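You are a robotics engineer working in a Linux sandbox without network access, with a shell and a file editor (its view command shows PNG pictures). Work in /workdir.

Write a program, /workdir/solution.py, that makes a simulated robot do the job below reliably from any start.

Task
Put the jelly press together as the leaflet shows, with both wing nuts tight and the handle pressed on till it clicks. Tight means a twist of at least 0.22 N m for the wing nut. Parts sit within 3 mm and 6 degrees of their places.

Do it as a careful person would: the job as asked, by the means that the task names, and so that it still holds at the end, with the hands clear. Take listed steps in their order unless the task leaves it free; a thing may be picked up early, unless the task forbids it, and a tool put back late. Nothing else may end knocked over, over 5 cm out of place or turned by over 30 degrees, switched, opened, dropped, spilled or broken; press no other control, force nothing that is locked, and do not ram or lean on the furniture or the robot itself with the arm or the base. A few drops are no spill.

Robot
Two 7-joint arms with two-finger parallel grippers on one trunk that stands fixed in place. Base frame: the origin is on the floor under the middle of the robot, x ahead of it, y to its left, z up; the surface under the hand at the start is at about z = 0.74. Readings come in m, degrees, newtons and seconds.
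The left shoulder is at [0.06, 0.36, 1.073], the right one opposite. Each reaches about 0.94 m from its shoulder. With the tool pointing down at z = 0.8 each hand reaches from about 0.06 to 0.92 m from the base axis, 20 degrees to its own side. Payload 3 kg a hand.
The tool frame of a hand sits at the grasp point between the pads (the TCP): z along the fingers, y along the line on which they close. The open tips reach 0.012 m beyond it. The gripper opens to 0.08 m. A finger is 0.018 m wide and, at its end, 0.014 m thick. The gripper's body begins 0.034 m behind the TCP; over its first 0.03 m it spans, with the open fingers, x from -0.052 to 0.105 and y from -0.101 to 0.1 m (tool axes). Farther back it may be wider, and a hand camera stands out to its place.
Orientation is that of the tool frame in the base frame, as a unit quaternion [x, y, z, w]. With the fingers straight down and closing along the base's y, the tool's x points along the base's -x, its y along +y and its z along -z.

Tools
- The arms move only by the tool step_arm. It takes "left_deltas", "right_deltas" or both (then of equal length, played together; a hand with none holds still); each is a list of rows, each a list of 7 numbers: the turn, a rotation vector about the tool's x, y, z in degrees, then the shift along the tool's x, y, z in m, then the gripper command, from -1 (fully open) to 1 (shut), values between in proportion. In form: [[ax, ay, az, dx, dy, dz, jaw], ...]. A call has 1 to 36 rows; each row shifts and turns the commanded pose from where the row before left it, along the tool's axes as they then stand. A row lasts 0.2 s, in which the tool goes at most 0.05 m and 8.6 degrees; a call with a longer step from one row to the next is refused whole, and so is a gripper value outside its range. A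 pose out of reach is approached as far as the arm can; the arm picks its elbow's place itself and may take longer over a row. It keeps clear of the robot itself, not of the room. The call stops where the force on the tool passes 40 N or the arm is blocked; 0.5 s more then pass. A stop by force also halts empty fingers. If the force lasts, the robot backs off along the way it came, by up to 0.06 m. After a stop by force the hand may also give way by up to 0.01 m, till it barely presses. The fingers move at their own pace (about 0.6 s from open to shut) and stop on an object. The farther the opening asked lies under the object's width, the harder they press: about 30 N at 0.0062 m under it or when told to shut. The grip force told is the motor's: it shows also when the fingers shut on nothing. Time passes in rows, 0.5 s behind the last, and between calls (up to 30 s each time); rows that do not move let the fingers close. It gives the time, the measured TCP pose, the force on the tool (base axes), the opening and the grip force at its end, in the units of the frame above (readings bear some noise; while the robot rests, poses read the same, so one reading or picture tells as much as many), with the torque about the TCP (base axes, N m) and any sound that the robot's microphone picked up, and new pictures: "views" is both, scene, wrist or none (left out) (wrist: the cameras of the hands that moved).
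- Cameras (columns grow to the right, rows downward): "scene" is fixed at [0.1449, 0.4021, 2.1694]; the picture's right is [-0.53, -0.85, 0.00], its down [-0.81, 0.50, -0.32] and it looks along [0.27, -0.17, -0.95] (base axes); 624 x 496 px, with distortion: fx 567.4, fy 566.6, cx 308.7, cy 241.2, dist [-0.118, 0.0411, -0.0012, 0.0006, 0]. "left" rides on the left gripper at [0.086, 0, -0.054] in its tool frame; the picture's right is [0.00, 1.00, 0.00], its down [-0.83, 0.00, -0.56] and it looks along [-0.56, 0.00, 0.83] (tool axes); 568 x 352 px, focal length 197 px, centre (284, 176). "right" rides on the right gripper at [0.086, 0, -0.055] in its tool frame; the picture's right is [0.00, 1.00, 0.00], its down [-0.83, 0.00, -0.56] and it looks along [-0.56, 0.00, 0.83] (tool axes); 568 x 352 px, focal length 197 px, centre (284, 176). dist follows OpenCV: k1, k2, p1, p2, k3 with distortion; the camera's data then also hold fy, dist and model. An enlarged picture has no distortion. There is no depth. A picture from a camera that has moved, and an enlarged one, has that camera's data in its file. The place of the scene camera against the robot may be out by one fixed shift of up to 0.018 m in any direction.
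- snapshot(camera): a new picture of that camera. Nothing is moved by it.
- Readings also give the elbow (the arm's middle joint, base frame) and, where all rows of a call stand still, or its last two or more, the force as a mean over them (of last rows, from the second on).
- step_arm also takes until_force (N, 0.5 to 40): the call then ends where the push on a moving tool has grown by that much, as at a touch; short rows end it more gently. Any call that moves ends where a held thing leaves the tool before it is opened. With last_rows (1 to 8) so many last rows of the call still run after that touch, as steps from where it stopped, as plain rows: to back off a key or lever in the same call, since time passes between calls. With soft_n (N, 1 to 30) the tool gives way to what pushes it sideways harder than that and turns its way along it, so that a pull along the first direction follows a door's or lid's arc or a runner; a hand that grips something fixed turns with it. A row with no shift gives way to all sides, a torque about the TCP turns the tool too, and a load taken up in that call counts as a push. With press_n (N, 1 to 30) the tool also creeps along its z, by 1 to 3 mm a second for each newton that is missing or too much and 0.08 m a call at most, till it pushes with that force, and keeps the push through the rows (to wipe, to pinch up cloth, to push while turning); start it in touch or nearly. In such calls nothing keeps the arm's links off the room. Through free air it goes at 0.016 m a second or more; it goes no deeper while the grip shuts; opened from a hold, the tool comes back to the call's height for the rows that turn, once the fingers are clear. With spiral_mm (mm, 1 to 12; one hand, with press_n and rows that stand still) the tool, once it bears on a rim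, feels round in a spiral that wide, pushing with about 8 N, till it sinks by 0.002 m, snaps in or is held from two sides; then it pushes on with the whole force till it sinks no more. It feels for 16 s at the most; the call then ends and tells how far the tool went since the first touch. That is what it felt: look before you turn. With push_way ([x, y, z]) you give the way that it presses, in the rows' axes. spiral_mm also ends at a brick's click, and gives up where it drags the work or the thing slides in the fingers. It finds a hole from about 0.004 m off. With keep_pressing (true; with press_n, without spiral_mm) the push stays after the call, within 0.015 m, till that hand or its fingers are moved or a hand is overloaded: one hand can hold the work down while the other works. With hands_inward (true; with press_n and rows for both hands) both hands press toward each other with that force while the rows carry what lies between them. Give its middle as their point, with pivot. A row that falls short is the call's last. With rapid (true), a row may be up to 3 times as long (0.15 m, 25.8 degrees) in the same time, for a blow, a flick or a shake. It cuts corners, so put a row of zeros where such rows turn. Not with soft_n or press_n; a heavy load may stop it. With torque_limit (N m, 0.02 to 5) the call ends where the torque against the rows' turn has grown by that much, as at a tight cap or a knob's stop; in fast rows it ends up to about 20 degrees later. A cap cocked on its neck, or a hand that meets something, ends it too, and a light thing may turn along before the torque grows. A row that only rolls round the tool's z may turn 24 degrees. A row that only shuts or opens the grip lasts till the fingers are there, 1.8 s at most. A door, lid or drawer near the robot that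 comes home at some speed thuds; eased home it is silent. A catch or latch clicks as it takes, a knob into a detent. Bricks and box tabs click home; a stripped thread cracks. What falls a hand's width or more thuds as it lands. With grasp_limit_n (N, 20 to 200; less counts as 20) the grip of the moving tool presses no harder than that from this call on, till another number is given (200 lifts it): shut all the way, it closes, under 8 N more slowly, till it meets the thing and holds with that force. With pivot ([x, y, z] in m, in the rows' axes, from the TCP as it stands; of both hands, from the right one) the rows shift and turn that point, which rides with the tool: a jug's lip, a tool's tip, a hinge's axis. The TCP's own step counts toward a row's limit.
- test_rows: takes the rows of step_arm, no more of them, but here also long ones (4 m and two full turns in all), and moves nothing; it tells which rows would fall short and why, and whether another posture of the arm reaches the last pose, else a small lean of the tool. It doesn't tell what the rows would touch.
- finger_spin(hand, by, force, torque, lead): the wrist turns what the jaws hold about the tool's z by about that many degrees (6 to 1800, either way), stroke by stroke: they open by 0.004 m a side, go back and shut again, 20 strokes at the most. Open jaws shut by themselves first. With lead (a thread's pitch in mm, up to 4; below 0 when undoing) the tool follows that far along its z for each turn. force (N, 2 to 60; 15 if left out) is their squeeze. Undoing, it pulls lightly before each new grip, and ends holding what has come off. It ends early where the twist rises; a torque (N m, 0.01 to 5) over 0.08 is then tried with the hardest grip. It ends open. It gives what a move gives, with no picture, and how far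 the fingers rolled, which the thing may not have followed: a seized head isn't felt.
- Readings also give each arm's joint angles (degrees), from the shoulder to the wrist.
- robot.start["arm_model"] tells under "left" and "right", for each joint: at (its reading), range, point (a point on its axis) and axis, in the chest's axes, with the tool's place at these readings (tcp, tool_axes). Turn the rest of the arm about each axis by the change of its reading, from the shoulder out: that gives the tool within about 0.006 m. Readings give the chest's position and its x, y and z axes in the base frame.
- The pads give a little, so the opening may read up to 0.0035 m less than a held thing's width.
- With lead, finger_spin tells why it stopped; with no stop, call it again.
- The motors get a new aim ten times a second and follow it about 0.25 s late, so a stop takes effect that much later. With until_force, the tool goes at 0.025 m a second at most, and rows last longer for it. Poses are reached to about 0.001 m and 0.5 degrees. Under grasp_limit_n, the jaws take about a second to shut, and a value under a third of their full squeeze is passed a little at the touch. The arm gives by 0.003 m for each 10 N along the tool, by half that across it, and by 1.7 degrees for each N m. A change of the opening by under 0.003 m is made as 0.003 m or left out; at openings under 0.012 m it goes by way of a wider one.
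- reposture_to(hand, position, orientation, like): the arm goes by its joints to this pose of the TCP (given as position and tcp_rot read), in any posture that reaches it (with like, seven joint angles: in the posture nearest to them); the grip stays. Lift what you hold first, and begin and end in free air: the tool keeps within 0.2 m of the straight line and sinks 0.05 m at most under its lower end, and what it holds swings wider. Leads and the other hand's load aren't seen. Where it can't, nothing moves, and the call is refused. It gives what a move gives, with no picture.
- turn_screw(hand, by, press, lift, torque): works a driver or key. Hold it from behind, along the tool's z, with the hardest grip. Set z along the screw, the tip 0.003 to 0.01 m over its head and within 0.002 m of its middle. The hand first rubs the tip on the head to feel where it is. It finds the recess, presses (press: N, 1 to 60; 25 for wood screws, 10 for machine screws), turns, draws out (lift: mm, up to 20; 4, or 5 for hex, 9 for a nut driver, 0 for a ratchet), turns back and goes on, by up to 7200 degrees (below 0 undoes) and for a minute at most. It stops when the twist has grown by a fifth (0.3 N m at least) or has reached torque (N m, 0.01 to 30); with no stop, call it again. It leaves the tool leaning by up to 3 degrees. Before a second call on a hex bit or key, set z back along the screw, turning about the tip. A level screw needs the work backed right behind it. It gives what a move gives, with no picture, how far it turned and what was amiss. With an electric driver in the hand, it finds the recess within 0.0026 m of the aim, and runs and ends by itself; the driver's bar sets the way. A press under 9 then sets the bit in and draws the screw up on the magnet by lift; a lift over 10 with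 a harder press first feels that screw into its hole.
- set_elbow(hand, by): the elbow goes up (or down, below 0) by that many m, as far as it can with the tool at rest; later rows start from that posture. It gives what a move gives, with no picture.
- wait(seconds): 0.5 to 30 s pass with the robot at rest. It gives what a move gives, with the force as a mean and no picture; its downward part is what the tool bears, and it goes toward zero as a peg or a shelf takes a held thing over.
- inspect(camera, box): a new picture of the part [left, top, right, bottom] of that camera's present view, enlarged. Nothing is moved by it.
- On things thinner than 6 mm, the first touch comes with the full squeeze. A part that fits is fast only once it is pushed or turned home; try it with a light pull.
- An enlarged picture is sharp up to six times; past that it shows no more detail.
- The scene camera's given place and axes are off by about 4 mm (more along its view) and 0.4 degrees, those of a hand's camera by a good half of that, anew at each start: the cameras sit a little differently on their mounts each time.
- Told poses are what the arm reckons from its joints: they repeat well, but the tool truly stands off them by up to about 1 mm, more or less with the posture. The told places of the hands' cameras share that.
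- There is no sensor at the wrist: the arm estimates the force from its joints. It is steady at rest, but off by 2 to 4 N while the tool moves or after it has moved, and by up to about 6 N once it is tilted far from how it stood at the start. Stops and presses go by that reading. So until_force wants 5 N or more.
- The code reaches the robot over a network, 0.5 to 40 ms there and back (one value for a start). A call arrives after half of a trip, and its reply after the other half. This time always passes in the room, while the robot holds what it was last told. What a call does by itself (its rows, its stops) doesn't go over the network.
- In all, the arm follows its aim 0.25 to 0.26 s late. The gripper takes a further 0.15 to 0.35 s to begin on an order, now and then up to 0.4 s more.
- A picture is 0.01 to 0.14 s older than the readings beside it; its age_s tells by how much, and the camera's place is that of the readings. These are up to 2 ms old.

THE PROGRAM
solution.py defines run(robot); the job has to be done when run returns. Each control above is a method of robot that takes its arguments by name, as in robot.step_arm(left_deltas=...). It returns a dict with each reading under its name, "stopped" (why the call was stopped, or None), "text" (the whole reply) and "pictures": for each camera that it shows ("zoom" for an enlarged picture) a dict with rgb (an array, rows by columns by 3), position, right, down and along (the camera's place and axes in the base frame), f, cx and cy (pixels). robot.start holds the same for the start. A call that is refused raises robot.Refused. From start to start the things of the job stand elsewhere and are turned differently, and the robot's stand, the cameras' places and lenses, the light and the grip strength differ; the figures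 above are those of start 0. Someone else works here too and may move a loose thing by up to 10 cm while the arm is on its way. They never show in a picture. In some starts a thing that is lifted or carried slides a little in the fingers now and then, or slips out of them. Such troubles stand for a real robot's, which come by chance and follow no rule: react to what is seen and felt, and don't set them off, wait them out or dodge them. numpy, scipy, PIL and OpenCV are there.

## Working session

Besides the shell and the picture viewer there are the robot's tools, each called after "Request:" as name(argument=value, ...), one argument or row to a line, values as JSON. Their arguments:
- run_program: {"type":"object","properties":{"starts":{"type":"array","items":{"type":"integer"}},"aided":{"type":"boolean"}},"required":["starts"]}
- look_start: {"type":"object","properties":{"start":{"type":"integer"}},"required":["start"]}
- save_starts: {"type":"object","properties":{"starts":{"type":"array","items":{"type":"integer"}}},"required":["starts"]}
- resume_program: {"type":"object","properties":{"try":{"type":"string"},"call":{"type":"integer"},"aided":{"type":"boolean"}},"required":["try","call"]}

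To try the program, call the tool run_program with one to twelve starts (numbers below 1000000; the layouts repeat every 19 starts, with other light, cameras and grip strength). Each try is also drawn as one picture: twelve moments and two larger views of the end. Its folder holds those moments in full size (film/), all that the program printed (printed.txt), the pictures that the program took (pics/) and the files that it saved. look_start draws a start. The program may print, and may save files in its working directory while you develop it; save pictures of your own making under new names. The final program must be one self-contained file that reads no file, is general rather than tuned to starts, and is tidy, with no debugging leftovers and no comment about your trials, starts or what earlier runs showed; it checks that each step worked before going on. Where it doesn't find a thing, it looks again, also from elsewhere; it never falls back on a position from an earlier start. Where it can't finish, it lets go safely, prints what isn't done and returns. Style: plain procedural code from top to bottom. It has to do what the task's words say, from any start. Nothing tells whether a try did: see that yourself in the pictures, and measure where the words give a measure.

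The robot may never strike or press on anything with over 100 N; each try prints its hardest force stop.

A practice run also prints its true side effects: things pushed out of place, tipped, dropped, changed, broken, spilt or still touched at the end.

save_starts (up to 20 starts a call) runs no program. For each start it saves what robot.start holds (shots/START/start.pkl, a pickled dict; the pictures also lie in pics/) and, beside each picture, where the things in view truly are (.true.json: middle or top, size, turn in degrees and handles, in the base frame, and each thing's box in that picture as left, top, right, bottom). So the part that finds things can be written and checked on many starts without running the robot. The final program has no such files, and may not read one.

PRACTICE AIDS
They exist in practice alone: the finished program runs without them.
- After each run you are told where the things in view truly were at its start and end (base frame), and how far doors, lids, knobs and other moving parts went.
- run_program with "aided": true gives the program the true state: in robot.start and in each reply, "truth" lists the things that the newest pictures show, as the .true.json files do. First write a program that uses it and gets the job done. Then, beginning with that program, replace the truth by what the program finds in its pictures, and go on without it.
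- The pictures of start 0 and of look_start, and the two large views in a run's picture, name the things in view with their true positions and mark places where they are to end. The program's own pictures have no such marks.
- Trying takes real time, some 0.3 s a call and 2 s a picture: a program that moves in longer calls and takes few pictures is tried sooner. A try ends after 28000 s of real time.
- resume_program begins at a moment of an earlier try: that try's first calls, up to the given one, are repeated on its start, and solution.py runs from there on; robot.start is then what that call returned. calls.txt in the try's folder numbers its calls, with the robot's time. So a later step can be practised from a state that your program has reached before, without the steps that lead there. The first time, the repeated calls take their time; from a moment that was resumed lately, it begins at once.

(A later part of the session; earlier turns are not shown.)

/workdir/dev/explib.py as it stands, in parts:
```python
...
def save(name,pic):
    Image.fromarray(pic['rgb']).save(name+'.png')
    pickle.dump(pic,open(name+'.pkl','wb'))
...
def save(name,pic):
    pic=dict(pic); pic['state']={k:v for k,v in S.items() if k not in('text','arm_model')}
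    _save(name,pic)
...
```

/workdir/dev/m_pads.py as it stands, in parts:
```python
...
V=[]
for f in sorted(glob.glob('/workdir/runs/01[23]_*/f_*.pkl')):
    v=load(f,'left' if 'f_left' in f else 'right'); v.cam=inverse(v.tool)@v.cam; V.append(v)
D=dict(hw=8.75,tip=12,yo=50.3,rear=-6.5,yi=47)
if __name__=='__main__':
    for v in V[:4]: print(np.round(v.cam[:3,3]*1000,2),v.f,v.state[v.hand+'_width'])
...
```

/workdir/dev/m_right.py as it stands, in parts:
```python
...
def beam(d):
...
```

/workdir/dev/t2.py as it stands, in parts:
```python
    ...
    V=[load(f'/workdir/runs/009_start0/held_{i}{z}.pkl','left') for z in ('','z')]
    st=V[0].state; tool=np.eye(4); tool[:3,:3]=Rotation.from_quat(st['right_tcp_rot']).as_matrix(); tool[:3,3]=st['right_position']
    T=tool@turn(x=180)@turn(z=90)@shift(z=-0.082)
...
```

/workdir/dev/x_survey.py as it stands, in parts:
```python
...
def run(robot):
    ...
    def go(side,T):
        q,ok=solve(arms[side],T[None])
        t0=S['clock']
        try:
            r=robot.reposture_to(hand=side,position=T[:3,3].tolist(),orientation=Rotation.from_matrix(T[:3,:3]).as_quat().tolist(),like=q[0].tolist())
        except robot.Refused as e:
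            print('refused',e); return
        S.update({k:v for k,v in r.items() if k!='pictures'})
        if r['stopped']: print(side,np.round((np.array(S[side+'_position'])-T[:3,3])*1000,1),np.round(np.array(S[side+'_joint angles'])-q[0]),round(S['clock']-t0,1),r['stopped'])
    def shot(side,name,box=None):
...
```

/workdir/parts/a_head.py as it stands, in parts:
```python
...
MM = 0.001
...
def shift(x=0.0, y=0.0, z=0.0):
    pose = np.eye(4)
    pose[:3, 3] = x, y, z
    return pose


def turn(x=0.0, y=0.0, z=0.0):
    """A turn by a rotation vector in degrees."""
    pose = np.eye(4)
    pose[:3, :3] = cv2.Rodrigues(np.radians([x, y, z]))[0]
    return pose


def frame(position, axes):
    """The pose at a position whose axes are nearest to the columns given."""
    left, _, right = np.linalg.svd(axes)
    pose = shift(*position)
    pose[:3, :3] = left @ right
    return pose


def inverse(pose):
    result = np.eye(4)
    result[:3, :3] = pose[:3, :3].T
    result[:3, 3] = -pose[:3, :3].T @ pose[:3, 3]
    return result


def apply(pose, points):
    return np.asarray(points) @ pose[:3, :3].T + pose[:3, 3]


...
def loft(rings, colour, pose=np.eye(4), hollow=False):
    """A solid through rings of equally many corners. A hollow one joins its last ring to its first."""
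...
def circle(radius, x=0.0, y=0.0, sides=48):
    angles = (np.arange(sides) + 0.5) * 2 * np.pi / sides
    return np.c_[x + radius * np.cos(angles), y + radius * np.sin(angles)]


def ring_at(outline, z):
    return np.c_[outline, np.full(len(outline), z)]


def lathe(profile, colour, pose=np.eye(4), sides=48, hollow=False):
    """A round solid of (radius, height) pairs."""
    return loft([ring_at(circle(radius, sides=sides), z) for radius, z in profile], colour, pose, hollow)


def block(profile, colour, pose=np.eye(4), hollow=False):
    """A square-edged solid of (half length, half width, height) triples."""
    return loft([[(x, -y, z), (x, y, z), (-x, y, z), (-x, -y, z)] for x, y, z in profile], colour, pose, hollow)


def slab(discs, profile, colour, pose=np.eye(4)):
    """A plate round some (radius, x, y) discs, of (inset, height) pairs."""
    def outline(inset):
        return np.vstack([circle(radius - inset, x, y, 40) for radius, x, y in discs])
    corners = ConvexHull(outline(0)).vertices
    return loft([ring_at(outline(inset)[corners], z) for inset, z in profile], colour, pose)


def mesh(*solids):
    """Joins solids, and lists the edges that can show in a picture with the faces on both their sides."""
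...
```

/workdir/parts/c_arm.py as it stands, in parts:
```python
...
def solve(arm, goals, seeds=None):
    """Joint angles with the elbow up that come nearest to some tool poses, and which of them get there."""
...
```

View /workdir/tmp/s.png

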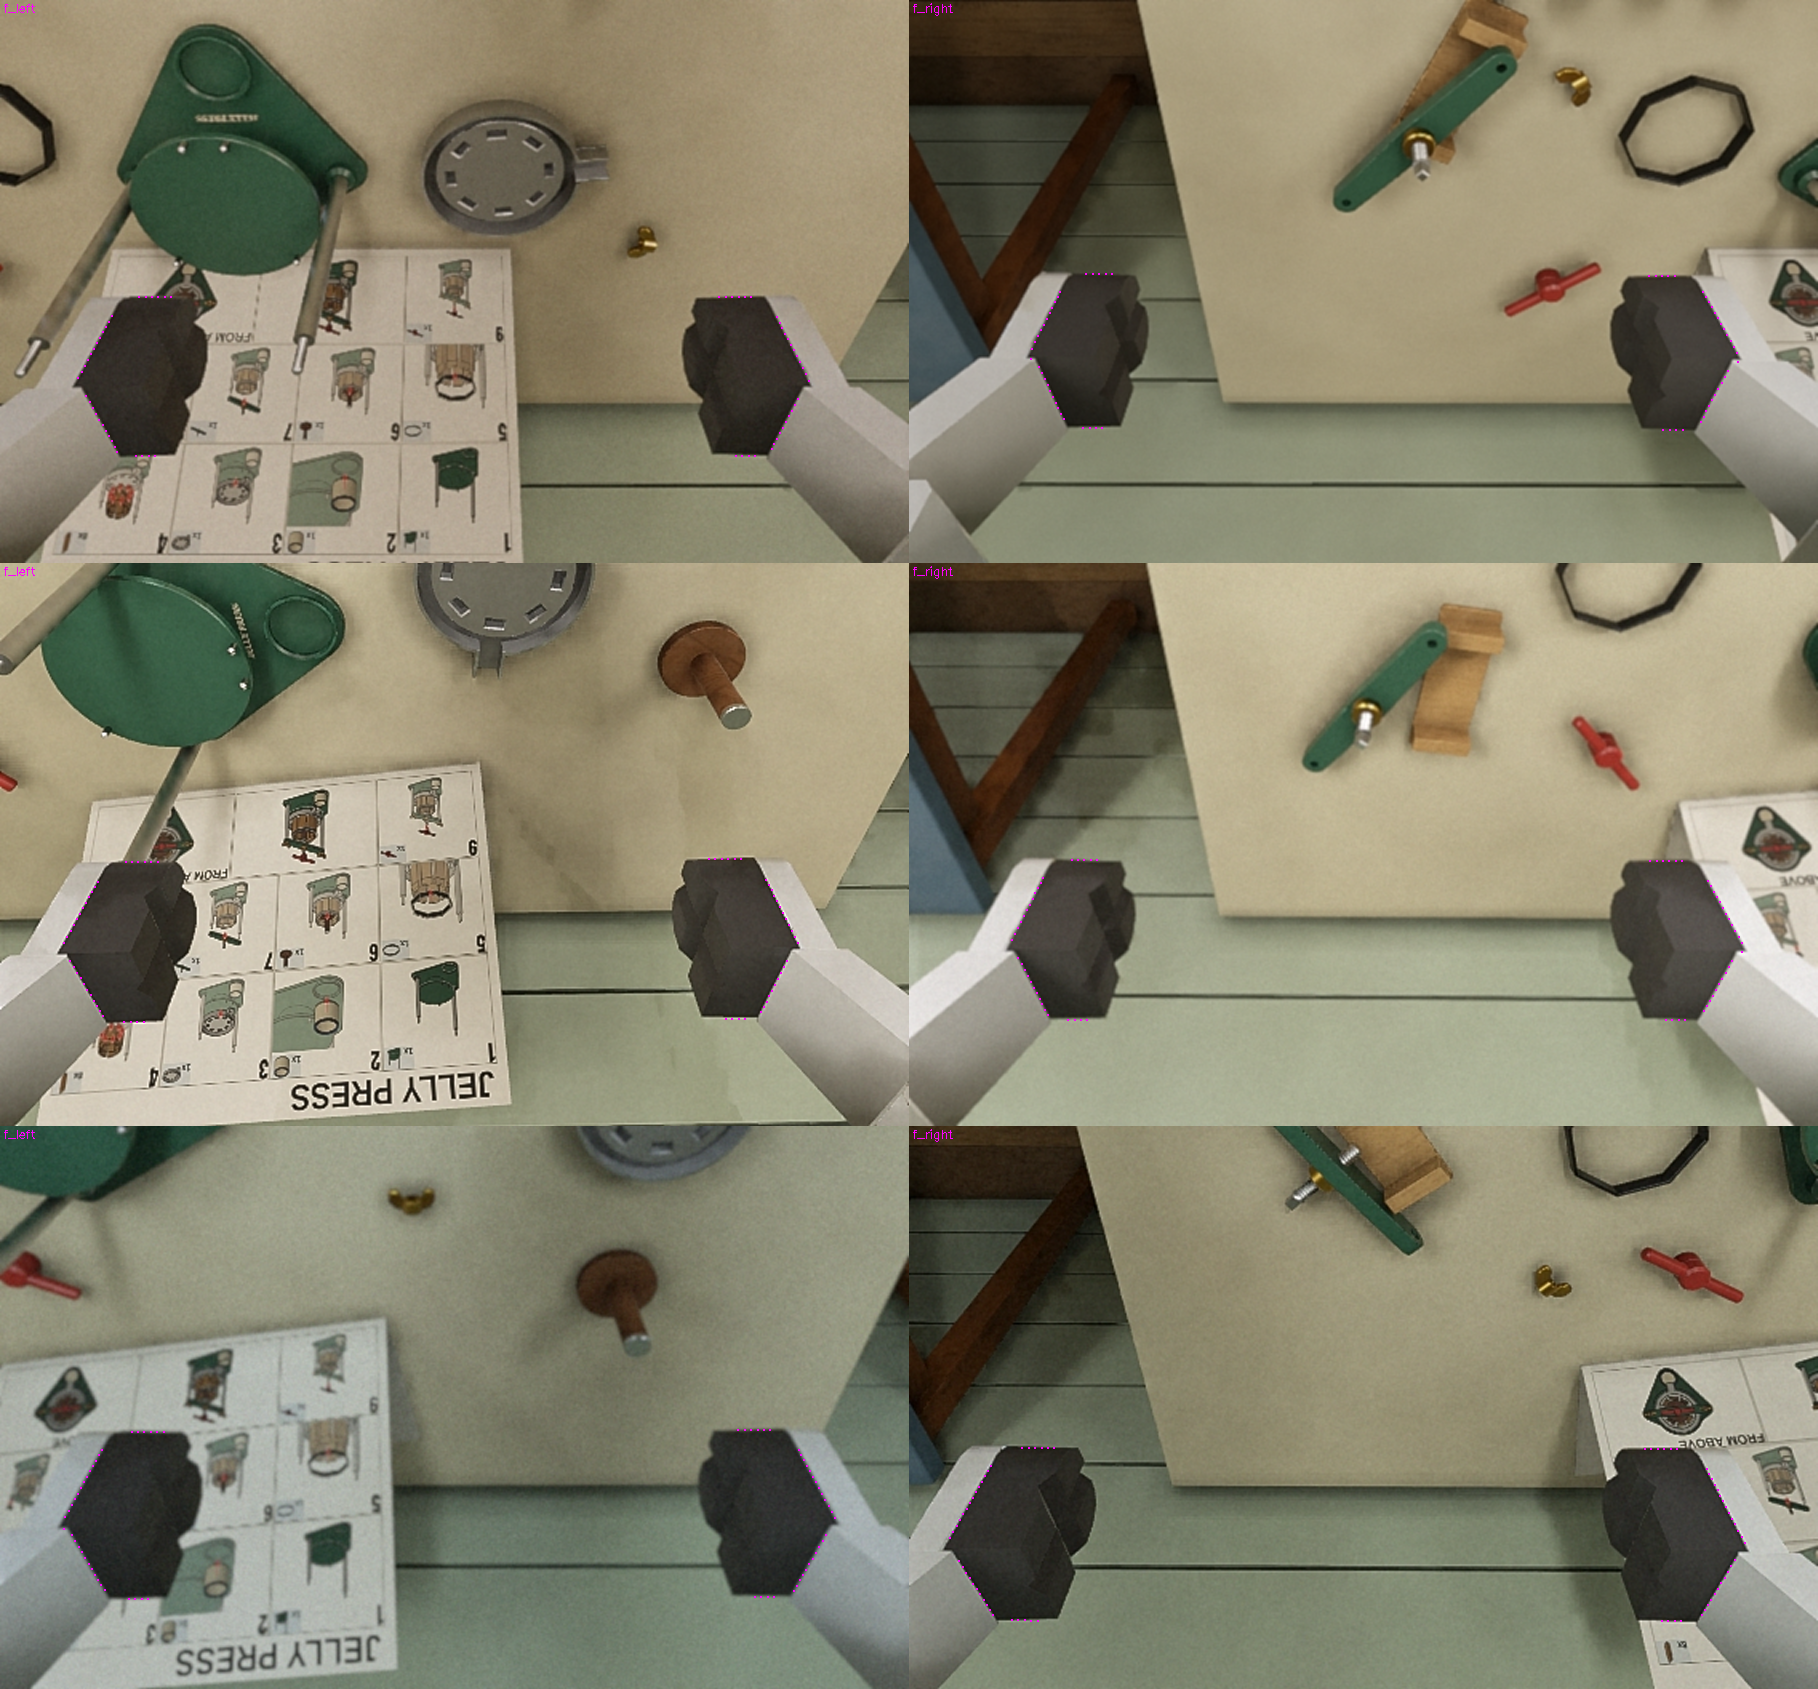

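```bash
cd /workdir; cat > parts/b_shapes.py <<'E'


def base_shape():
    """Origin under the platform's middle, x along the posts, the cup's seat toward -y."""
    solids = [slab([(25, 95, 0), (25, -95, 0), (38, 0, -118), (72, 0, 0)], [(0, 0), (0, 9), (1, 10)], "green"),
              lathe([(31.8, 10), (31.8, 16), (29.5, 16), (27.5, 14), (27.5, 10)], "green", shift(y=-0.118), hollow=True),
              lathe([(40, 10), (40, 56)], "green", sides=24),
              lathe([(83, 56), (83, 62.5), (81.5, 64)], "green", sides=72)]
    for side in (-1, 1):
        post = shift(side * 0.095)
        solids += [lathe([(14, 10), (14, 20), (10, 24)], "green", post, 24),
                   lathe([(8, 24), (8, 198)], "steel", post, 24),
                   lathe([(3.9, 198), (3.9, 223), (2.9, 224)], "steel", post, 24)]
        solids += [lathe([(3, 64), (3, 72), (0.8, 75)], "steel", shift(side * x, y), 12)
                   for x, y in ((0.0171, -0.077), (0.0559, 0.0559))]
    return mesh(*solids)


def cup_shape():
    return mesh(lathe([(27, 0), (27, 42), (23.7, 42), (23.7, 3)], "cream", hollow=True), lathe([(26, 0.5), (26, 3)], "cream"),
                lathe([(27, 42), (27, 46), (23.7, 46), (23.7, 42)], "blue", hollow=True))


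def pan_shape():
    """The spout points to -y."""
    solids = [lathe([(75, 0), (75, 24), (72, 24), (72, 4)], "grey", sides=72, hollow=True),
              lathe([(73, 0.5), (73, 4)], "grey", sides=24),
              lathe([(61, 4), (61, 15), (60, 16), (53, 13.7)], "grey", sides=72),
              block([(11.7, 14.5, 0), (11.7, 14.5, 4)], "grey", shift(y=-0.0875))]
    solids += [block([(1.5, 14.5, 0), (1.5, 14.5, 22)], "grey", shift(x, -0.0875)) for x in (-0.0117, 0.0117)]
    solids += [block([(5.9, 9.9, 16), (4.3, 8.3, 14.4)], "grey", turn(z=angle) @ shift(0.047), hollow=True)
               for angle in range(0, 360, 45)]
    return mesh(*solids)


def stave_shape():
    """Origin on top of the tenon, x through the thickness."""
    return mesh(block([(3, 7, -11), (4, 8, -10), (4, 8, 0)], "wood"),
                block([(6.8, 14.5, 0), (6.8, 14.5, 64)], "wood"),
                block([(4, 14.5, 64), (4, 14.5, 81.2), (1.2, 11.7, 84)], "wood"))


def hoop_shape():
    profile = [(54.6, 0), (54.6, 16), (52.6, 16), (51.6, 15), (51.6, 1), (52.6, 0)]
    return mesh(lathe([(flat / math.cos(math.pi / 8), z) for flat, z in profile], "black", sides=8, hollow=True))


def ram_shape():
    return mesh(lathe([(39, 0), (39, 11), (38, 12)], "brown"), lathe([(12, 12), (12, 92)], "brown", sides=32),
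                lathe([(12, 92), (12, 95), (11, 96)], "steel", sides=32))


def beam_shape():
    """Origin on the underside, x along the beam."""
    def outline(inset):
        angles = np.radians(np.linspace(-87.6, 87.6, 13))
        half = np.vstack([np.c_[95 + (13 - inset) * np.cos(angles), (13 - inset) * np.sin(angles)], [0, 17 - inset]])
        return np.vstack([half, -half])
    return mesh(loft([ring_at(outline(0), 0), ring_at(outline(0), 15), ring_at(outline(1), 16)], "green"),
                *[lathe([(4.3, -0.05), (4.3, 16.05)], "green", shift(x), 24) for x in (-0.095, 0.095)],
                lathe([(14, 16), (14, 25.5), (13, 26.5)], "brass", sides=32),
                lathe([(6.35, -18), (6.35, 50.5), (7.5, 50.6), (7.5, 51.5)], "steel", sides=32),
                block([(4.5, 4.5, 51.5), (4.5, 4.5, 63.8), (3.3, 3.3, 65)], "steel"))


def nut_shape():
    """The wings lie along x."""
    wing = np.array([(6.8, 1.8), (15.1, 3.8), (20.7, 10.4), (20.8, 19.2), (17.9, 21.6), (11.9, 21.2), (6.9, 12.4)])
    return mesh(lathe([(9, 0), (9, 12.2), (8.3, 12.9), (4.35, 12.9), (4.35, 0)], "brass", sides=32, hollow=True),
                *[loft([ring_at(wing, -2.6), ring_at(wing, 2.6)], "brass", turn(z=angle) @ turn(x=90)) for angle in (0, 180)])


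def handle_shape():
    """The bar lies along x."""
    return mesh(lathe([(14, 0), (14, 25), (11, 28)], "red", sides=32),
                lathe([(4.9, -58), (6.4, -56.5), (6.4, 56.5), (4.9, 58)], "red", shift(z=0.02) @ turn(y=90), 24))


def board(x, y, corner, height):
    return slab([(corner, a * (x - corner), b * (y - corner)) for a in (-1, 1) for b in (-1, 1)], [(0, 0), (0, height)], "wood")


def rack_shape():
    return mesh(board(50.5, 118, 5.6, 18))


def rest_shape():
    return mesh(board(80, 28, 4, 4), *[block([(8, 28, 4), (8, 28, 30)], "wood", shift(x)) for x in (-0.06, 0.06)])


def leaflet_shape():
    return mesh(loft([[(0, y, 0), (240, y, 0), (142, y, 263)] for y in (210, -210)], "paper"))


def hand_shape(width):
    """What of the hand its own camera sees, a little too large."""
    inner = width / 2 / MM
    finger = [[(x, inner + near, z), (x, inner + far, z), (-x, inner + far, z), (-x, inner + near, z)]
              for x, near, far, z in ((13, 9, 30, -36), (12, 8, 27, -24), (10, 4, 15, -7), (10, -0.7, 15, -6.5), (10, -0.7, 15, 12))]
    return mesh(loft(finger, "hand"), loft(finger, "hand", turn(z=180)), block([(21, 101, -100), (21, 101, -32)], "hand"))


def pad_lines():
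    """The edges of the open black pads that stand out against the fingers and the room."""
    lines = np.array([[(8.5, 41.5, 10.1), (8.5, 47, 10.1)], [(8.5, 49.2, 7), (8.5, 49.2, -4.2)],
                      [(-8.5, 42.3, -5.15), (-8.5, 46, -5.15)], [(7.5, 47.95, -5.15), (-7.5, 47.95, -5.15)]])
    return np.vstack([lines, lines * [1, -1, 1]]) * MM
E
cat > parts/d_see.py <<'E'


# ---------------------------------------------------------------- fitting shapes to pictures

def make_view(picture, mount, tool, width):
    camera = frame(picture["position"], np.c_[picture["right"], picture["down"], picture["along"]]) @ mount
    hand = hand_shape(width)
    return SimpleNamespace(rgb=picture["rgb"], smooth=cv2.GaussianBlur(picture["rgb"].astype(np.float32), (0, 0), 0.8),
                           camera=camera, eye=camera[:3, 3], focus=picture["f"], size=np.array(picture["rgb"].shape[1::-1]),
                           centre=np.array([picture["cx"], picture["cy"]]) - 0.5, hand=apply(tool, hand.points)[hand.faces])


def project(view, points):
    """Pixels of points, and their depths."""
    seen = (points - view.eye) @ view.camera[:3, :3]
    return seen[..., :2] / np.maximum(seen[..., 2:], 0.005) * view.focus + view.centre, seen[..., 2]


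def in_picture(view, pixels, border=3):
    return ((pixels > border) & (pixels < view.size - 1 - border)).all(-1)


def triangles(things):
    return np.vstack([apply(thing.pose, thing.shape.points)[thing.shape.faces] for thing in things] + [np.zeros((0, 3, 3))])


def hidden(view, points, cover):
    """Which points lie behind some of the triangles."""
    if not len(points):
        return np.zeros(0, bool)
    pixels, corners = project(view, points)[0], project(view, cover)[0]
    cover = cover[((corners.max(1) > pixels.min(0)) & (corners.min(1) < pixels.max(0))).all(1)] - view.eye
    weights = np.linalg.inv(cover[np.linalg.det(cover) < -1e-13]).astype(np.float32)
    rays = points - view.eye
    rays = (rays * (1 - 0.0004 / np.linalg.norm(rays, axis=1, keepdims=True))).astype(np.float32)
    a, b, c = (rays @ weights[:, :, k].T for k in range(3))
    return ((a > 0) & (b > 0) & (c > 0) & (a + b + c > 1)).any(1)


def points_along(view, lines, spacing):
    """Points on lines, some pixels apart in the picture, and the lines' normals there."""
    ends, depths = project(view, lines)
    good = (depths > 0.02).all(1)
    lines, ends = lines[good], ends[good]
    steps = ends[:, 1] - ends[:, 0]
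    lengths = np.linalg.norm(steps, axis=1)
    marks = np.r_[0, np.cumsum(lengths)]
    places = np.arange(spacing / 2, marks[-1], spacing)
    k = np.searchsorted(marks, places) - 1
    points = lines[k, 0] + (lines[k, 1] - lines[k, 0]) * ((places - marks[k]) / lengths[k])[:, None]
    good = in_picture(view, project(view, points)[0])
    return points[good], (steps[k, ::-1] * [1, -1] / lengths[k, None])[good]


def edge_points(view, shape, pose, cover, spacing=4):
    """Points on the outline and the creases of a shape that nothing hides."""
    corners = apply(pose, shape.points)
    facing = np.sum((apply(inverse(pose), view.eye) - shape.points[shape.faces[:, 0]]) * shape.normals, 1) > 0
    one, other = facing[shape.beside].T
    points, normals = points_along(view, corners[shape.edges[(one != other) | (one & shape.sharp)]], spacing)
    free = ~hidden(view, points, np.vstack([corners[shape.faces[facing]], view.hand, cover]))
    return points[free], normals[free]


def edges_across(view, pixels, normals, reach):
    """Offsets and strengths of the picture's edges along the normals."""
    offsets = np.arange(-reach - 1, reach + 1.01, 0.5)
    line = pixels[:, None] + offsets[:, None] * normals[:, None]
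    profile = np.mean([cv2.remap(view.smooth, (line + aside * normals[:, None, ::-1] * [-1, 1]).astype(np.float32), None,
                                 cv2.INTER_LINEAR, borderMode=cv2.BORDER_REPLICATE) for aside in (-1.5, 0, 1.5)], 0)
    slope = np.linalg.norm(profile[:, 2:] - profile[:, :-2], axis=2)
    before, here, after = slope[:, :-2], slope[:, 1:-1], slope[:, 2:]
    peak = (here > before) & (here >= after)
    offsets = offsets[2:-2] + 0.25 * (before - after) / np.minimum(before - 2 * here + after, -1e-6)
    return np.where(peak, offsets, 0), np.where(peak, np.clip((here - 2) / 15, 0, 1), 0)


def align(views, outline, pose, spread, blurs):
    """Moves a pose till the points that outline(view, pose) gives lie on edges of the pictures.

    spread: how far it may be out, as shifts along and turns about the base axes, or a 6 x 6 matrix of such columns.
    blurs: the reach in pixels, round by round. Gives the pose and the share of the points that found an edge."""
    spread = np.diag(spread) if np.ndim(spread) == 1 else spread
    first, moved, support = pose, np.zeros(6), 0.0
    for blur in blurs:
        rates, offsets, strengths = [], [], []
        for view in views:
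            points, normals = outline(view, pose)
            if len(points) < 8:
                continue
            pixels, depths = project(view, points)
            slant = -np.sum(normals * (pixels - view.centre), 1)
            gradient = np.c_[normals * view.focus, slant] / depths[:, None] @ view.camera[:3, :3].T
            rates.append(np.c_[gradient, np.radians(np.cross(points - pose[:3, 3], gradient))] @ spread)
            found = edges_across(view, pixels, normals, max(3, 3 * blur))
            offsets.append(found[0])
            strengths.append(found[1])
        if not rates:
            return first, 0.0
        rates, offsets, strengths, step = np.vstack(rates), np.vstack(offsets), np.vstack(strengths), np.zeros(6)
        for _ in range(8):
            votes = strengths * np.exp(-0.5 * ((offsets - (rates @ step)[:, None]) / blur) ** 2)
            total = votes.sum(1)
            weighted = rates.T * total / (total + 0.15) / (6 * blur ** 2)
            step = np.linalg.solve(weighted @ rates + np.eye(6), weighted @ ((votes * offsets).sum(1) / (total + 1e-9)) - moved)
        moved += step
        support = np.mean(total > 0.15)
        twist = spread @ moved
        pose = shift(*(first[:3, 3] + twist[:3])) @ turn(*twist[3:]) @ frame((0, 0, 0), first[:3, :3])
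    return pose, support


def fit(views, shape, pose, cover, spread, error):
    """Fits a shape whose outline may be out by about error (m)."""
    scale = max(view.focus / np.linalg.norm(pose[:3, 3] - view.eye) for view in views)
    blurs = np.geomspace(np.clip(error * scale, 2, 24), 1, 7)
    return align(views, lambda view, at: edge_points(view, shape, at, cover), pose, spread, [*blurs, 1])
E
cat > dev/lib.py <<'E'
import pickle,glob,os,json,time,sys
for f in sorted(glob.glob('/workdir/parts/[a-z]_*.py')): exec(compile(open(f).read(),f,'exec'))
from PIL import Image
def state_tool(st,hand): return frame(st[hand+'_position'],Rotation.from_quat(st[hand+'_tcp_rot']).as_matrix())
def load(path,hand=None,mount=np.eye(4)):
    p=pickle.load(open(path,'rb')); hand=hand or ('left' if 'left' in os.path.basename(path) else 'right')
    st=p['state']; v=make_view(p,mount,state_tool(st,hand),st[hand+'_width']); v.name=path.split('/')[-2][4:]+'/'+os.path.basename(path)[:-4]; v.truth=p.get('truth'); v.side=hand; v.tool=state_tool(st,hand)
    return v
def draw(v,items,scale=1,cover=np.zeros((0,3,3)),text=''):
    im=cv2.resize(v.rgb,None,fx=scale,fy=scale,interpolation=cv2.INTER_CUBIC)
    for shape,pose in items:
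        p=project(v,edge_points(v,shape,pose,cover,3/scale)[0])[0]
        p=np.round((p+.5)*scale-.5).astype(int); im[p[:,1],p[:,0]]=(255,0,255)
    cv2.putText(im,getattr(v,'name','')+' '+text,(3,12),0,0.4,(255,0,255)); return im
def sheet(ims,cols=3,out='/workdir/tmp/s.png'):
    h=max(i.shape[0] for i in ims);w=max(i.shape[1] for i in ims); rows=(len(ims)+cols-1)//cols; S=np.zeros((rows*h,cols*w,3),np.uint8)
    for k,im in enumerate(ims): S[k//cols*h:k//cols*h+im.shape[0],k%cols*w:k%cols*w+im.shape[1]]=im
    Image.fromarray(S).save(out)
def truths(start):
    T={}
    for c in ['scene','left','right']:
        for t in json.load(open(f'/workdir/shots/{start%19}/pics/000_{c}.true.json'))['things']: T[(t['name'],tuple(t['centre']))]=t
    return list(T.values())
E
cat > dev/t4.py <<'E'
from lib import *
v=load('/workdir/runs/013_start4/v_right0.pkl'); print([ (t['name']) for t in v.truth]); print(v.truth[0])
for s in (0,4,6,14): 
  for h in ('left','right'):
    r=glob.glob(f'/workdir/runs/01[23]_start{s}')[0]
    V=[load(f'{r}/{n}.pkl') for n in (f'v_{h}0',f'v_{h}1',f'f_{h}')]
    print(s,h,[np.median(v.rgb[60:200,150:420].reshape(-1,3),0) for v in V[:2]])
for f in (base_shape,cup_shape,pan_shape,stave_shape,hoop_shape,ram_shape,beam_shape,nut_shape,handle_shape,rack_shape,rest_shape,leaflet_shape):
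    m=f(); vol=np.sum(np.einsum('ij,ij->i',m.points[m.faces[:,0]],m.normals)*m.areas)/3; print(f.__name__,len(m.faces),round(vol*1e6,1))
E
cd dev; python t4.py
```

```text
['press base', 'juice cup', 'juice pan', 'oak stave', 'oak stave', 'oak stave', 'oak stave', 'oak stave', 'oak stave', 'oak stave', 'oak stave', 'basket hoop', 'press ram', 'cross beam', 'wing nut', 'wing nut']
{'name': 'press base', 'centre': [0.565, 0.08, 0.852], 'size': [0.24, 0.239, 0.224], 'yaw': -88.0, 'tilt': 0, 'foot_top_z': [0.74, 0.964]}
0 left [array([177., 160., 127.]), array([169., 150., 118.])]
0 right [array([172., 157., 126.]), array([169., 155., 126.])]
4 left [array([142., 136., 107.]), array([160., 152., 120.])]
4 right [array([150., 140., 109.]), array([146., 136., 107.])]
6 left [array([160., 148., 117.]), array([153., 139., 109.])]
6 right [array([200., 186., 149.]), array([166., 154., 122.])]
14 left [array([146., 147., 125.]), array([135., 135., 114.])]
14 right [array([151., 144., 116.]), array([153., 147., 119.])]
base_shape 2276 831.6
cup_shape 956 28.6
pan_shape 1404 211.8
stave_shape 52 31.0
hoop_shape 96 16.5
ram_shape 596 94.8
beam_shape 808 117.5
nut_shape 368 4.6
handle_shape 376 31.4
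rack_shape 156 428.4
rest_shape 180 82.4
leaflet_shape 8 13255.2
```

```bash
cd /workdir/dev; cat > colours.py <<'E'
from lib import *
SH={'press base':(base_shape(),shift(0,0.0365,-0.112)),'juice cup':(cup_shape(),shift(z=-0.023)),'juice pan':(pan_shape(),shift(0,0.0135,-0.012)),
'oak stave':(stave_shape(),shift(z=-0.0365)),'basket hoop':(hoop_shape(),shift(z=-0.008)),'press ram':(ram_shape(),shift(z=-0.048)),'cross beam':(beam_shape(),shift(z=-0.0235))}
names=['none','green','steel','cream','blue','grey','wood','black','brown','brass','red','hand','paper']
def render(v,things):
    T=triangles(things); C=np.concatenate([t.shape.colours for t in things]); T=np.vstack([T,v.hand]); C=np.r_[C,['hand']*len(v.hand)]
    px,dp=project(v,T); im=np.zeros(v.rgb.shape[:2],np.uint8); ok=(np.linalg.det(T-v.eye)<0)&(dp>0.005).all(1)
    for k in np.nonzero(ok)[0][np.argsort(-dp[ok].mean(1))]: cv2.fillConvexPoly(im,np.round(px[k]*16).astype(np.int32),names.index(C[k]),8,4)
    return im
def feats(v):
    L=np.log(v.rgb.astype(np.float32)+10)
    g=np.mgrid[0.45:0.8:0.01,-0.5:0.6:0.01].reshape(2,-1).T; p=project(v,np.c_[g,np.full(len(g),0.74)])[0]; p=p[in_picture(v,p)].astype(int)
    L-=np.median(L[p[:,1],p[:,0]],0)
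    return np.dstack([L[...,0]-L[...,1],L[...,2]-L[...,1],L.mean(2)])
if __name__=='__main__':
    D={n:[] for n in names}; ims=[]
    for r in sorted(glob.glob('/workdir/runs/01[23]_*')):
        for f in sorted(glob.glob(r+'/v_*.pkl')):
            v=load(f); th=[]
            for t in v.truth:
                if t['name'] in SH and t['tilt']==0:
                    s,o=SH[t['name']]; th.append(SimpleNamespace(shape=s,pose=shift(*t['centre'])@turn(z=t['yaw'])@o,name=t['name']))
            for t in th:
                if t.name!='oak stave': t.pose,sup=fit([v],t.shape,t.pose,np.zeros((0,3,3)),[0.004,0.004,0.001,0,0,1],0.004)
            lab=render(v,th); F=feats(v)
            for k,n in enumerate(names):
                m=(lab==k).astype(np.uint8)
                if n not in('blue','black'): m=cv2.erode(m,np.ones((3,3)))
                if n=='none':
                    g=np.mgrid[0.45:0.8:0.005,-0.5:0.6:0.005].reshape(2,-1).T; p=project(v,np.c_[g,np.full(len(g),0.74)])[0]; p=p[in_picture(v,p)].astype(int)
                    mm=np.zeros_like(m); mm[p[:,1],p[:,0]]=1; m&=mm
                D[n].append(F[m>0])
            for t in v.truth:
                if t['name']=='wing nut':
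                    p=project(v,np.array(t['centre']))[0]
                    if in_picture(v,p,8):
                        x,y=p.round().astype(int); w=F[y-5:y+6,x-5:x+6].reshape(-1,3); D['brass'].append(w[np.argsort(w[:,1])[:25]])
            D['red'].append(F[(F[...,0]>0.55)&(F[...,1]>0.05)])
    S=np.full((700,1500,3),255,np.uint8)
    col=dict(none=(200,200,150),green=(0,160,0),steel=(0,255,255),cream=(255,150,255),blue=(0,0,255),grey=(120,120,120),wood=(255,150,0),black=(0,0,0),brown=(120,40,0),brass=(220,220,0),red=(255,0,0))
    for n in col:
        X=np.vstack(D[n]); print(n,len(X),np.median(X,0).round(2),np.percentile(X,10,0).round(2),np.percentile(X,90,0).round(2))
    for it in range(30):
      for n in col:
        X=np.vstack(D[n]); X=X[np.random.randint(len(X),size=100)]
        for a,b,c in X:
            cv2.circle(S,(int(300+a*350),int(300-b*350)),1,col[n],-1); cv2.circle(S,(int(1200+c*200),int(300-b*350)),1,col[n],-1)
    Image.fromarray(S).save('/workdir/tmp/s.png')
E
python colours.py
```

```text
none 381422 [-0.    0.01  0.04] [-0.02 -0.03 -0.18] [0.01 0.03 0.14]
green 163215 [-0.51 -0.06 -0.77] [-0.56 -0.1  -1.  ] [-0.37 -0.03 -0.66]
steel 27184 [-0.03 -0.   -0.39] [-0.15 -0.07 -0.82] [ 0.01  0.11 -0.12]
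cream 13137 [ 0.01 -0.   -0.33] [-0.01 -0.06 -0.87] [0.03 0.05 0.09]
blue 7591 [-0.07  0.24 -0.44] [-0.17  0.13 -0.83] [-0.03  0.4   0.02]
grey 72808 [-0.05  0.09 -0.37] [-0.07  0.02 -0.85] [-0.01  0.14 -0.22]
wood 69188 [ 0.21 -0.3  -0.38] [ 0.13 -0.45 -0.78] [ 0.28 -0.19 -0.02]
black 18696 [ 0.01 -0.04 -0.79] [-0.02 -0.31 -1.82] [ 0.08  0.04 -0.08]
brown 23988 [ 0.32 -0.24 -0.91] [ 0.25 -0.33 -1.29] [ 0.38 -0.15 -0.62]
brass 1808 [ 0.21 -0.79 -1.03] [ 0.15 -1.26 -1.42] [ 0.29 -0.49 -0.71]
red 1070 [ 0.67  0.09 -0.6 ] [ 0.57  0.06 -2.22] [ 0.91  0.17 -0.36]
```

View /workdir/tmp/s.png

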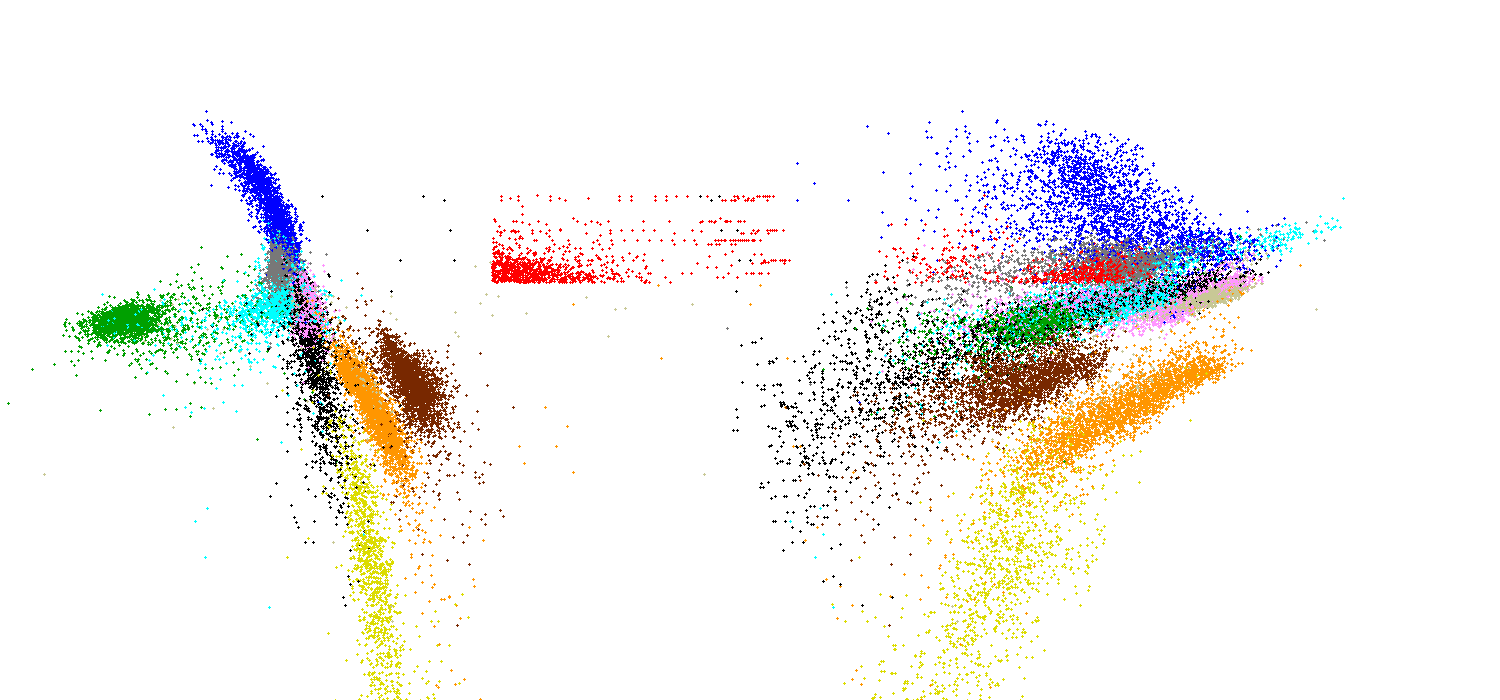

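```bash
cd /workdir/dev; cat > colours2.py <<'E'
from colours import *
import colours
def feats(v):
    L=np.log(v.rgb.astype(np.float32)+20)
    g=np.mgrid[0.45:0.8:0.01,-0.5:0.6:0.01].reshape(2,-1).T; p=project(v,np.c_[g,np.full(len(g),0.74)])[0]; p=p[in_picture(v,p)].astype(int)
    L-=np.median(L[p[:,1],p[:,0]],0)
    return np.dstack([L[...,0]-L[...,1],L[...,2]-L[...,1],L.mean(2)])
D={n:[] for n in names}
for r in sorted(glob.glob('/workdir/runs/01[23]_*')):
    for f in sorted(glob.glob(r+'/v_*.pkl')):
        v=load(f); th=[]
        for t in v.truth:
            if t['name'] in SH and t['tilt']==0:
                s,o=SH[t['name']]; th.append(SimpleNamespace(shape=s,pose=shift(*t['centre'])@turn(z=t['yaw'])@o,name=t['name']))
        for t in th:
            if t.name!='oak stave': t.pose,sup=fit([v],t.shape,t.pose,np.zeros((0,3,3)),[0.004,0.004,0.001,0,0,1],0.004)
        lab=render(v,th); F=feats(v)
        def zone(x0,x1,y0,y1,z=0.74,k=0):
            g=np.mgrid[x0:x1:0.003,y0:y1:0.003].reshape(2,-1).T; p=project(v,np.c_[g,z+k*(g[:,0]-x0)])[0]; p=p[in_picture(v,p)].astype(int)
            mm=np.zeros(F.shape[:2],bool); mm[p[:,1],p[:,0]]=1; return mm
        for k,n in enumerate(names):
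            m=(lab==k).astype(np.uint8)
            if n not in('blue','black'): m=cv2.erode(m,np.ones((3,3)))
            m=m>0
            if n=='none': m&=zone(0.45,0.8,-0.5,0.6)&(np.abs(F[...,0])<0.06)
            if n=='black': m&=F[...,2]<-0.7
            if n=='blue': m&=F[...,1]>0.17
            if n=='paper': m=zone(0.93,1.0,0.05,0.25,0.83,1.85)&(lab==0)&(F[...,2]>-0.15)
            if n=='red': m=zone(0.45,0.95,-0.5,0.3)&(lab==0)&(F[...,0]>0.3)&(F[...,1]>-0.08)&(F[...,2]>-0.9)
            if n!='brass': D[n].append(F[m])
        for t in v.truth:
            if t['name']=='wing nut':
                p=project(v,np.array(t['centre']))[0]
                if in_picture(v,p,8):
                    x,y=p.round().astype(int); w=F[y-5:y+6,x-5:x+6].reshape(-1,3); D['brass'].append(w[np.argsort(w[:,1])[:35]])
for n in D:
    X=np.vstack(D[n]); o=np.argsort(X[:,2]); N=len(X)
    if n in('red','green'): o=np.argsort(-np.abs(X[:,0]))
    if n=='blue': o=np.argsort(-X[:,1])
    print(n,N,*[np.median(X[o[int(a*N):int(b*N)]],0).round(2) for a,b in((.01,.08),(.4,.6),(.92,.99))],X[o[int(.4*N):int(.6*N)]].std(0).round(3))
E
python colours2.py
```

```text
none 813492 [ 0.   -0.02 -0.15] [-0.    0.01  0.05] [-0.02  0.03  0.17] [0.008 0.011 0.011]
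green 163215 [-0.5  -0.05 -0.75] [-0.44 -0.04 -0.69] [-0.22 -0.04 -0.65] [0.006 0.018 0.107]
steel 27184 [-0.15 -0.05 -0.91] [-0.02  0.   -0.36] [-0.04  0.15  0.24] [0.033 0.032 0.034]
cream 13137 [ 0.02 -0.03 -0.91] [ 0.01  0.01 -0.3 ] [-0.01  0.04  0.15] [0.013 0.039 0.059]
blue 5380 [-0.18  0.4  -0.57] [-0.09  0.27 -0.49] [-0.05  0.18 -0.31] [0.025 0.013 0.238]
grey 72808 [-0.05  0.07 -0.98] [-0.05  0.08 -0.34] [-0.05  0.11 -0.15] [0.021 0.033 0.018]
wood 69188 [ 0.26 -0.36 -0.8 ] [ 0.19 -0.27 -0.34] [ 0.12 -0.17  0.05] [0.023 0.045 0.043]
black 9472 [ 0.06 -0.13 -1.71] [ 0.03 -0.11 -1.25] [ 0.01 -0.04 -0.74] [0.034 0.084 0.058]
brown 23988 [ 0.3  -0.21 -1.25] [ 0.28 -0.18 -0.81] [ 0.25 -0.14 -0.48] [0.038 0.043 0.032]
brass 2450 [ 0.25 -0.74 -1.22] [ 0.17 -0.55 -0.84] [ 0.13 -0.42 -0.4 ] [0.037 0.14  0.031]
red 4784 [ 0.8   0.01 -0.75] [ 0.55  0.03 -0.56] [ 0.32 -0.01 -0.49] [0.023 0.052 0.152]
hand 695859 [-0.03  0.1  -1.01] [-0.06  0.09 -0.01] [-0.05  0.17  0.3 ] [0.035 0.051 0.036]
paper 34282 [-0.04  0.07 -0.09] [-0.03  0.12  0.24] [-0.05  0.13  0.35] [0.009 0.011 0.011]
```

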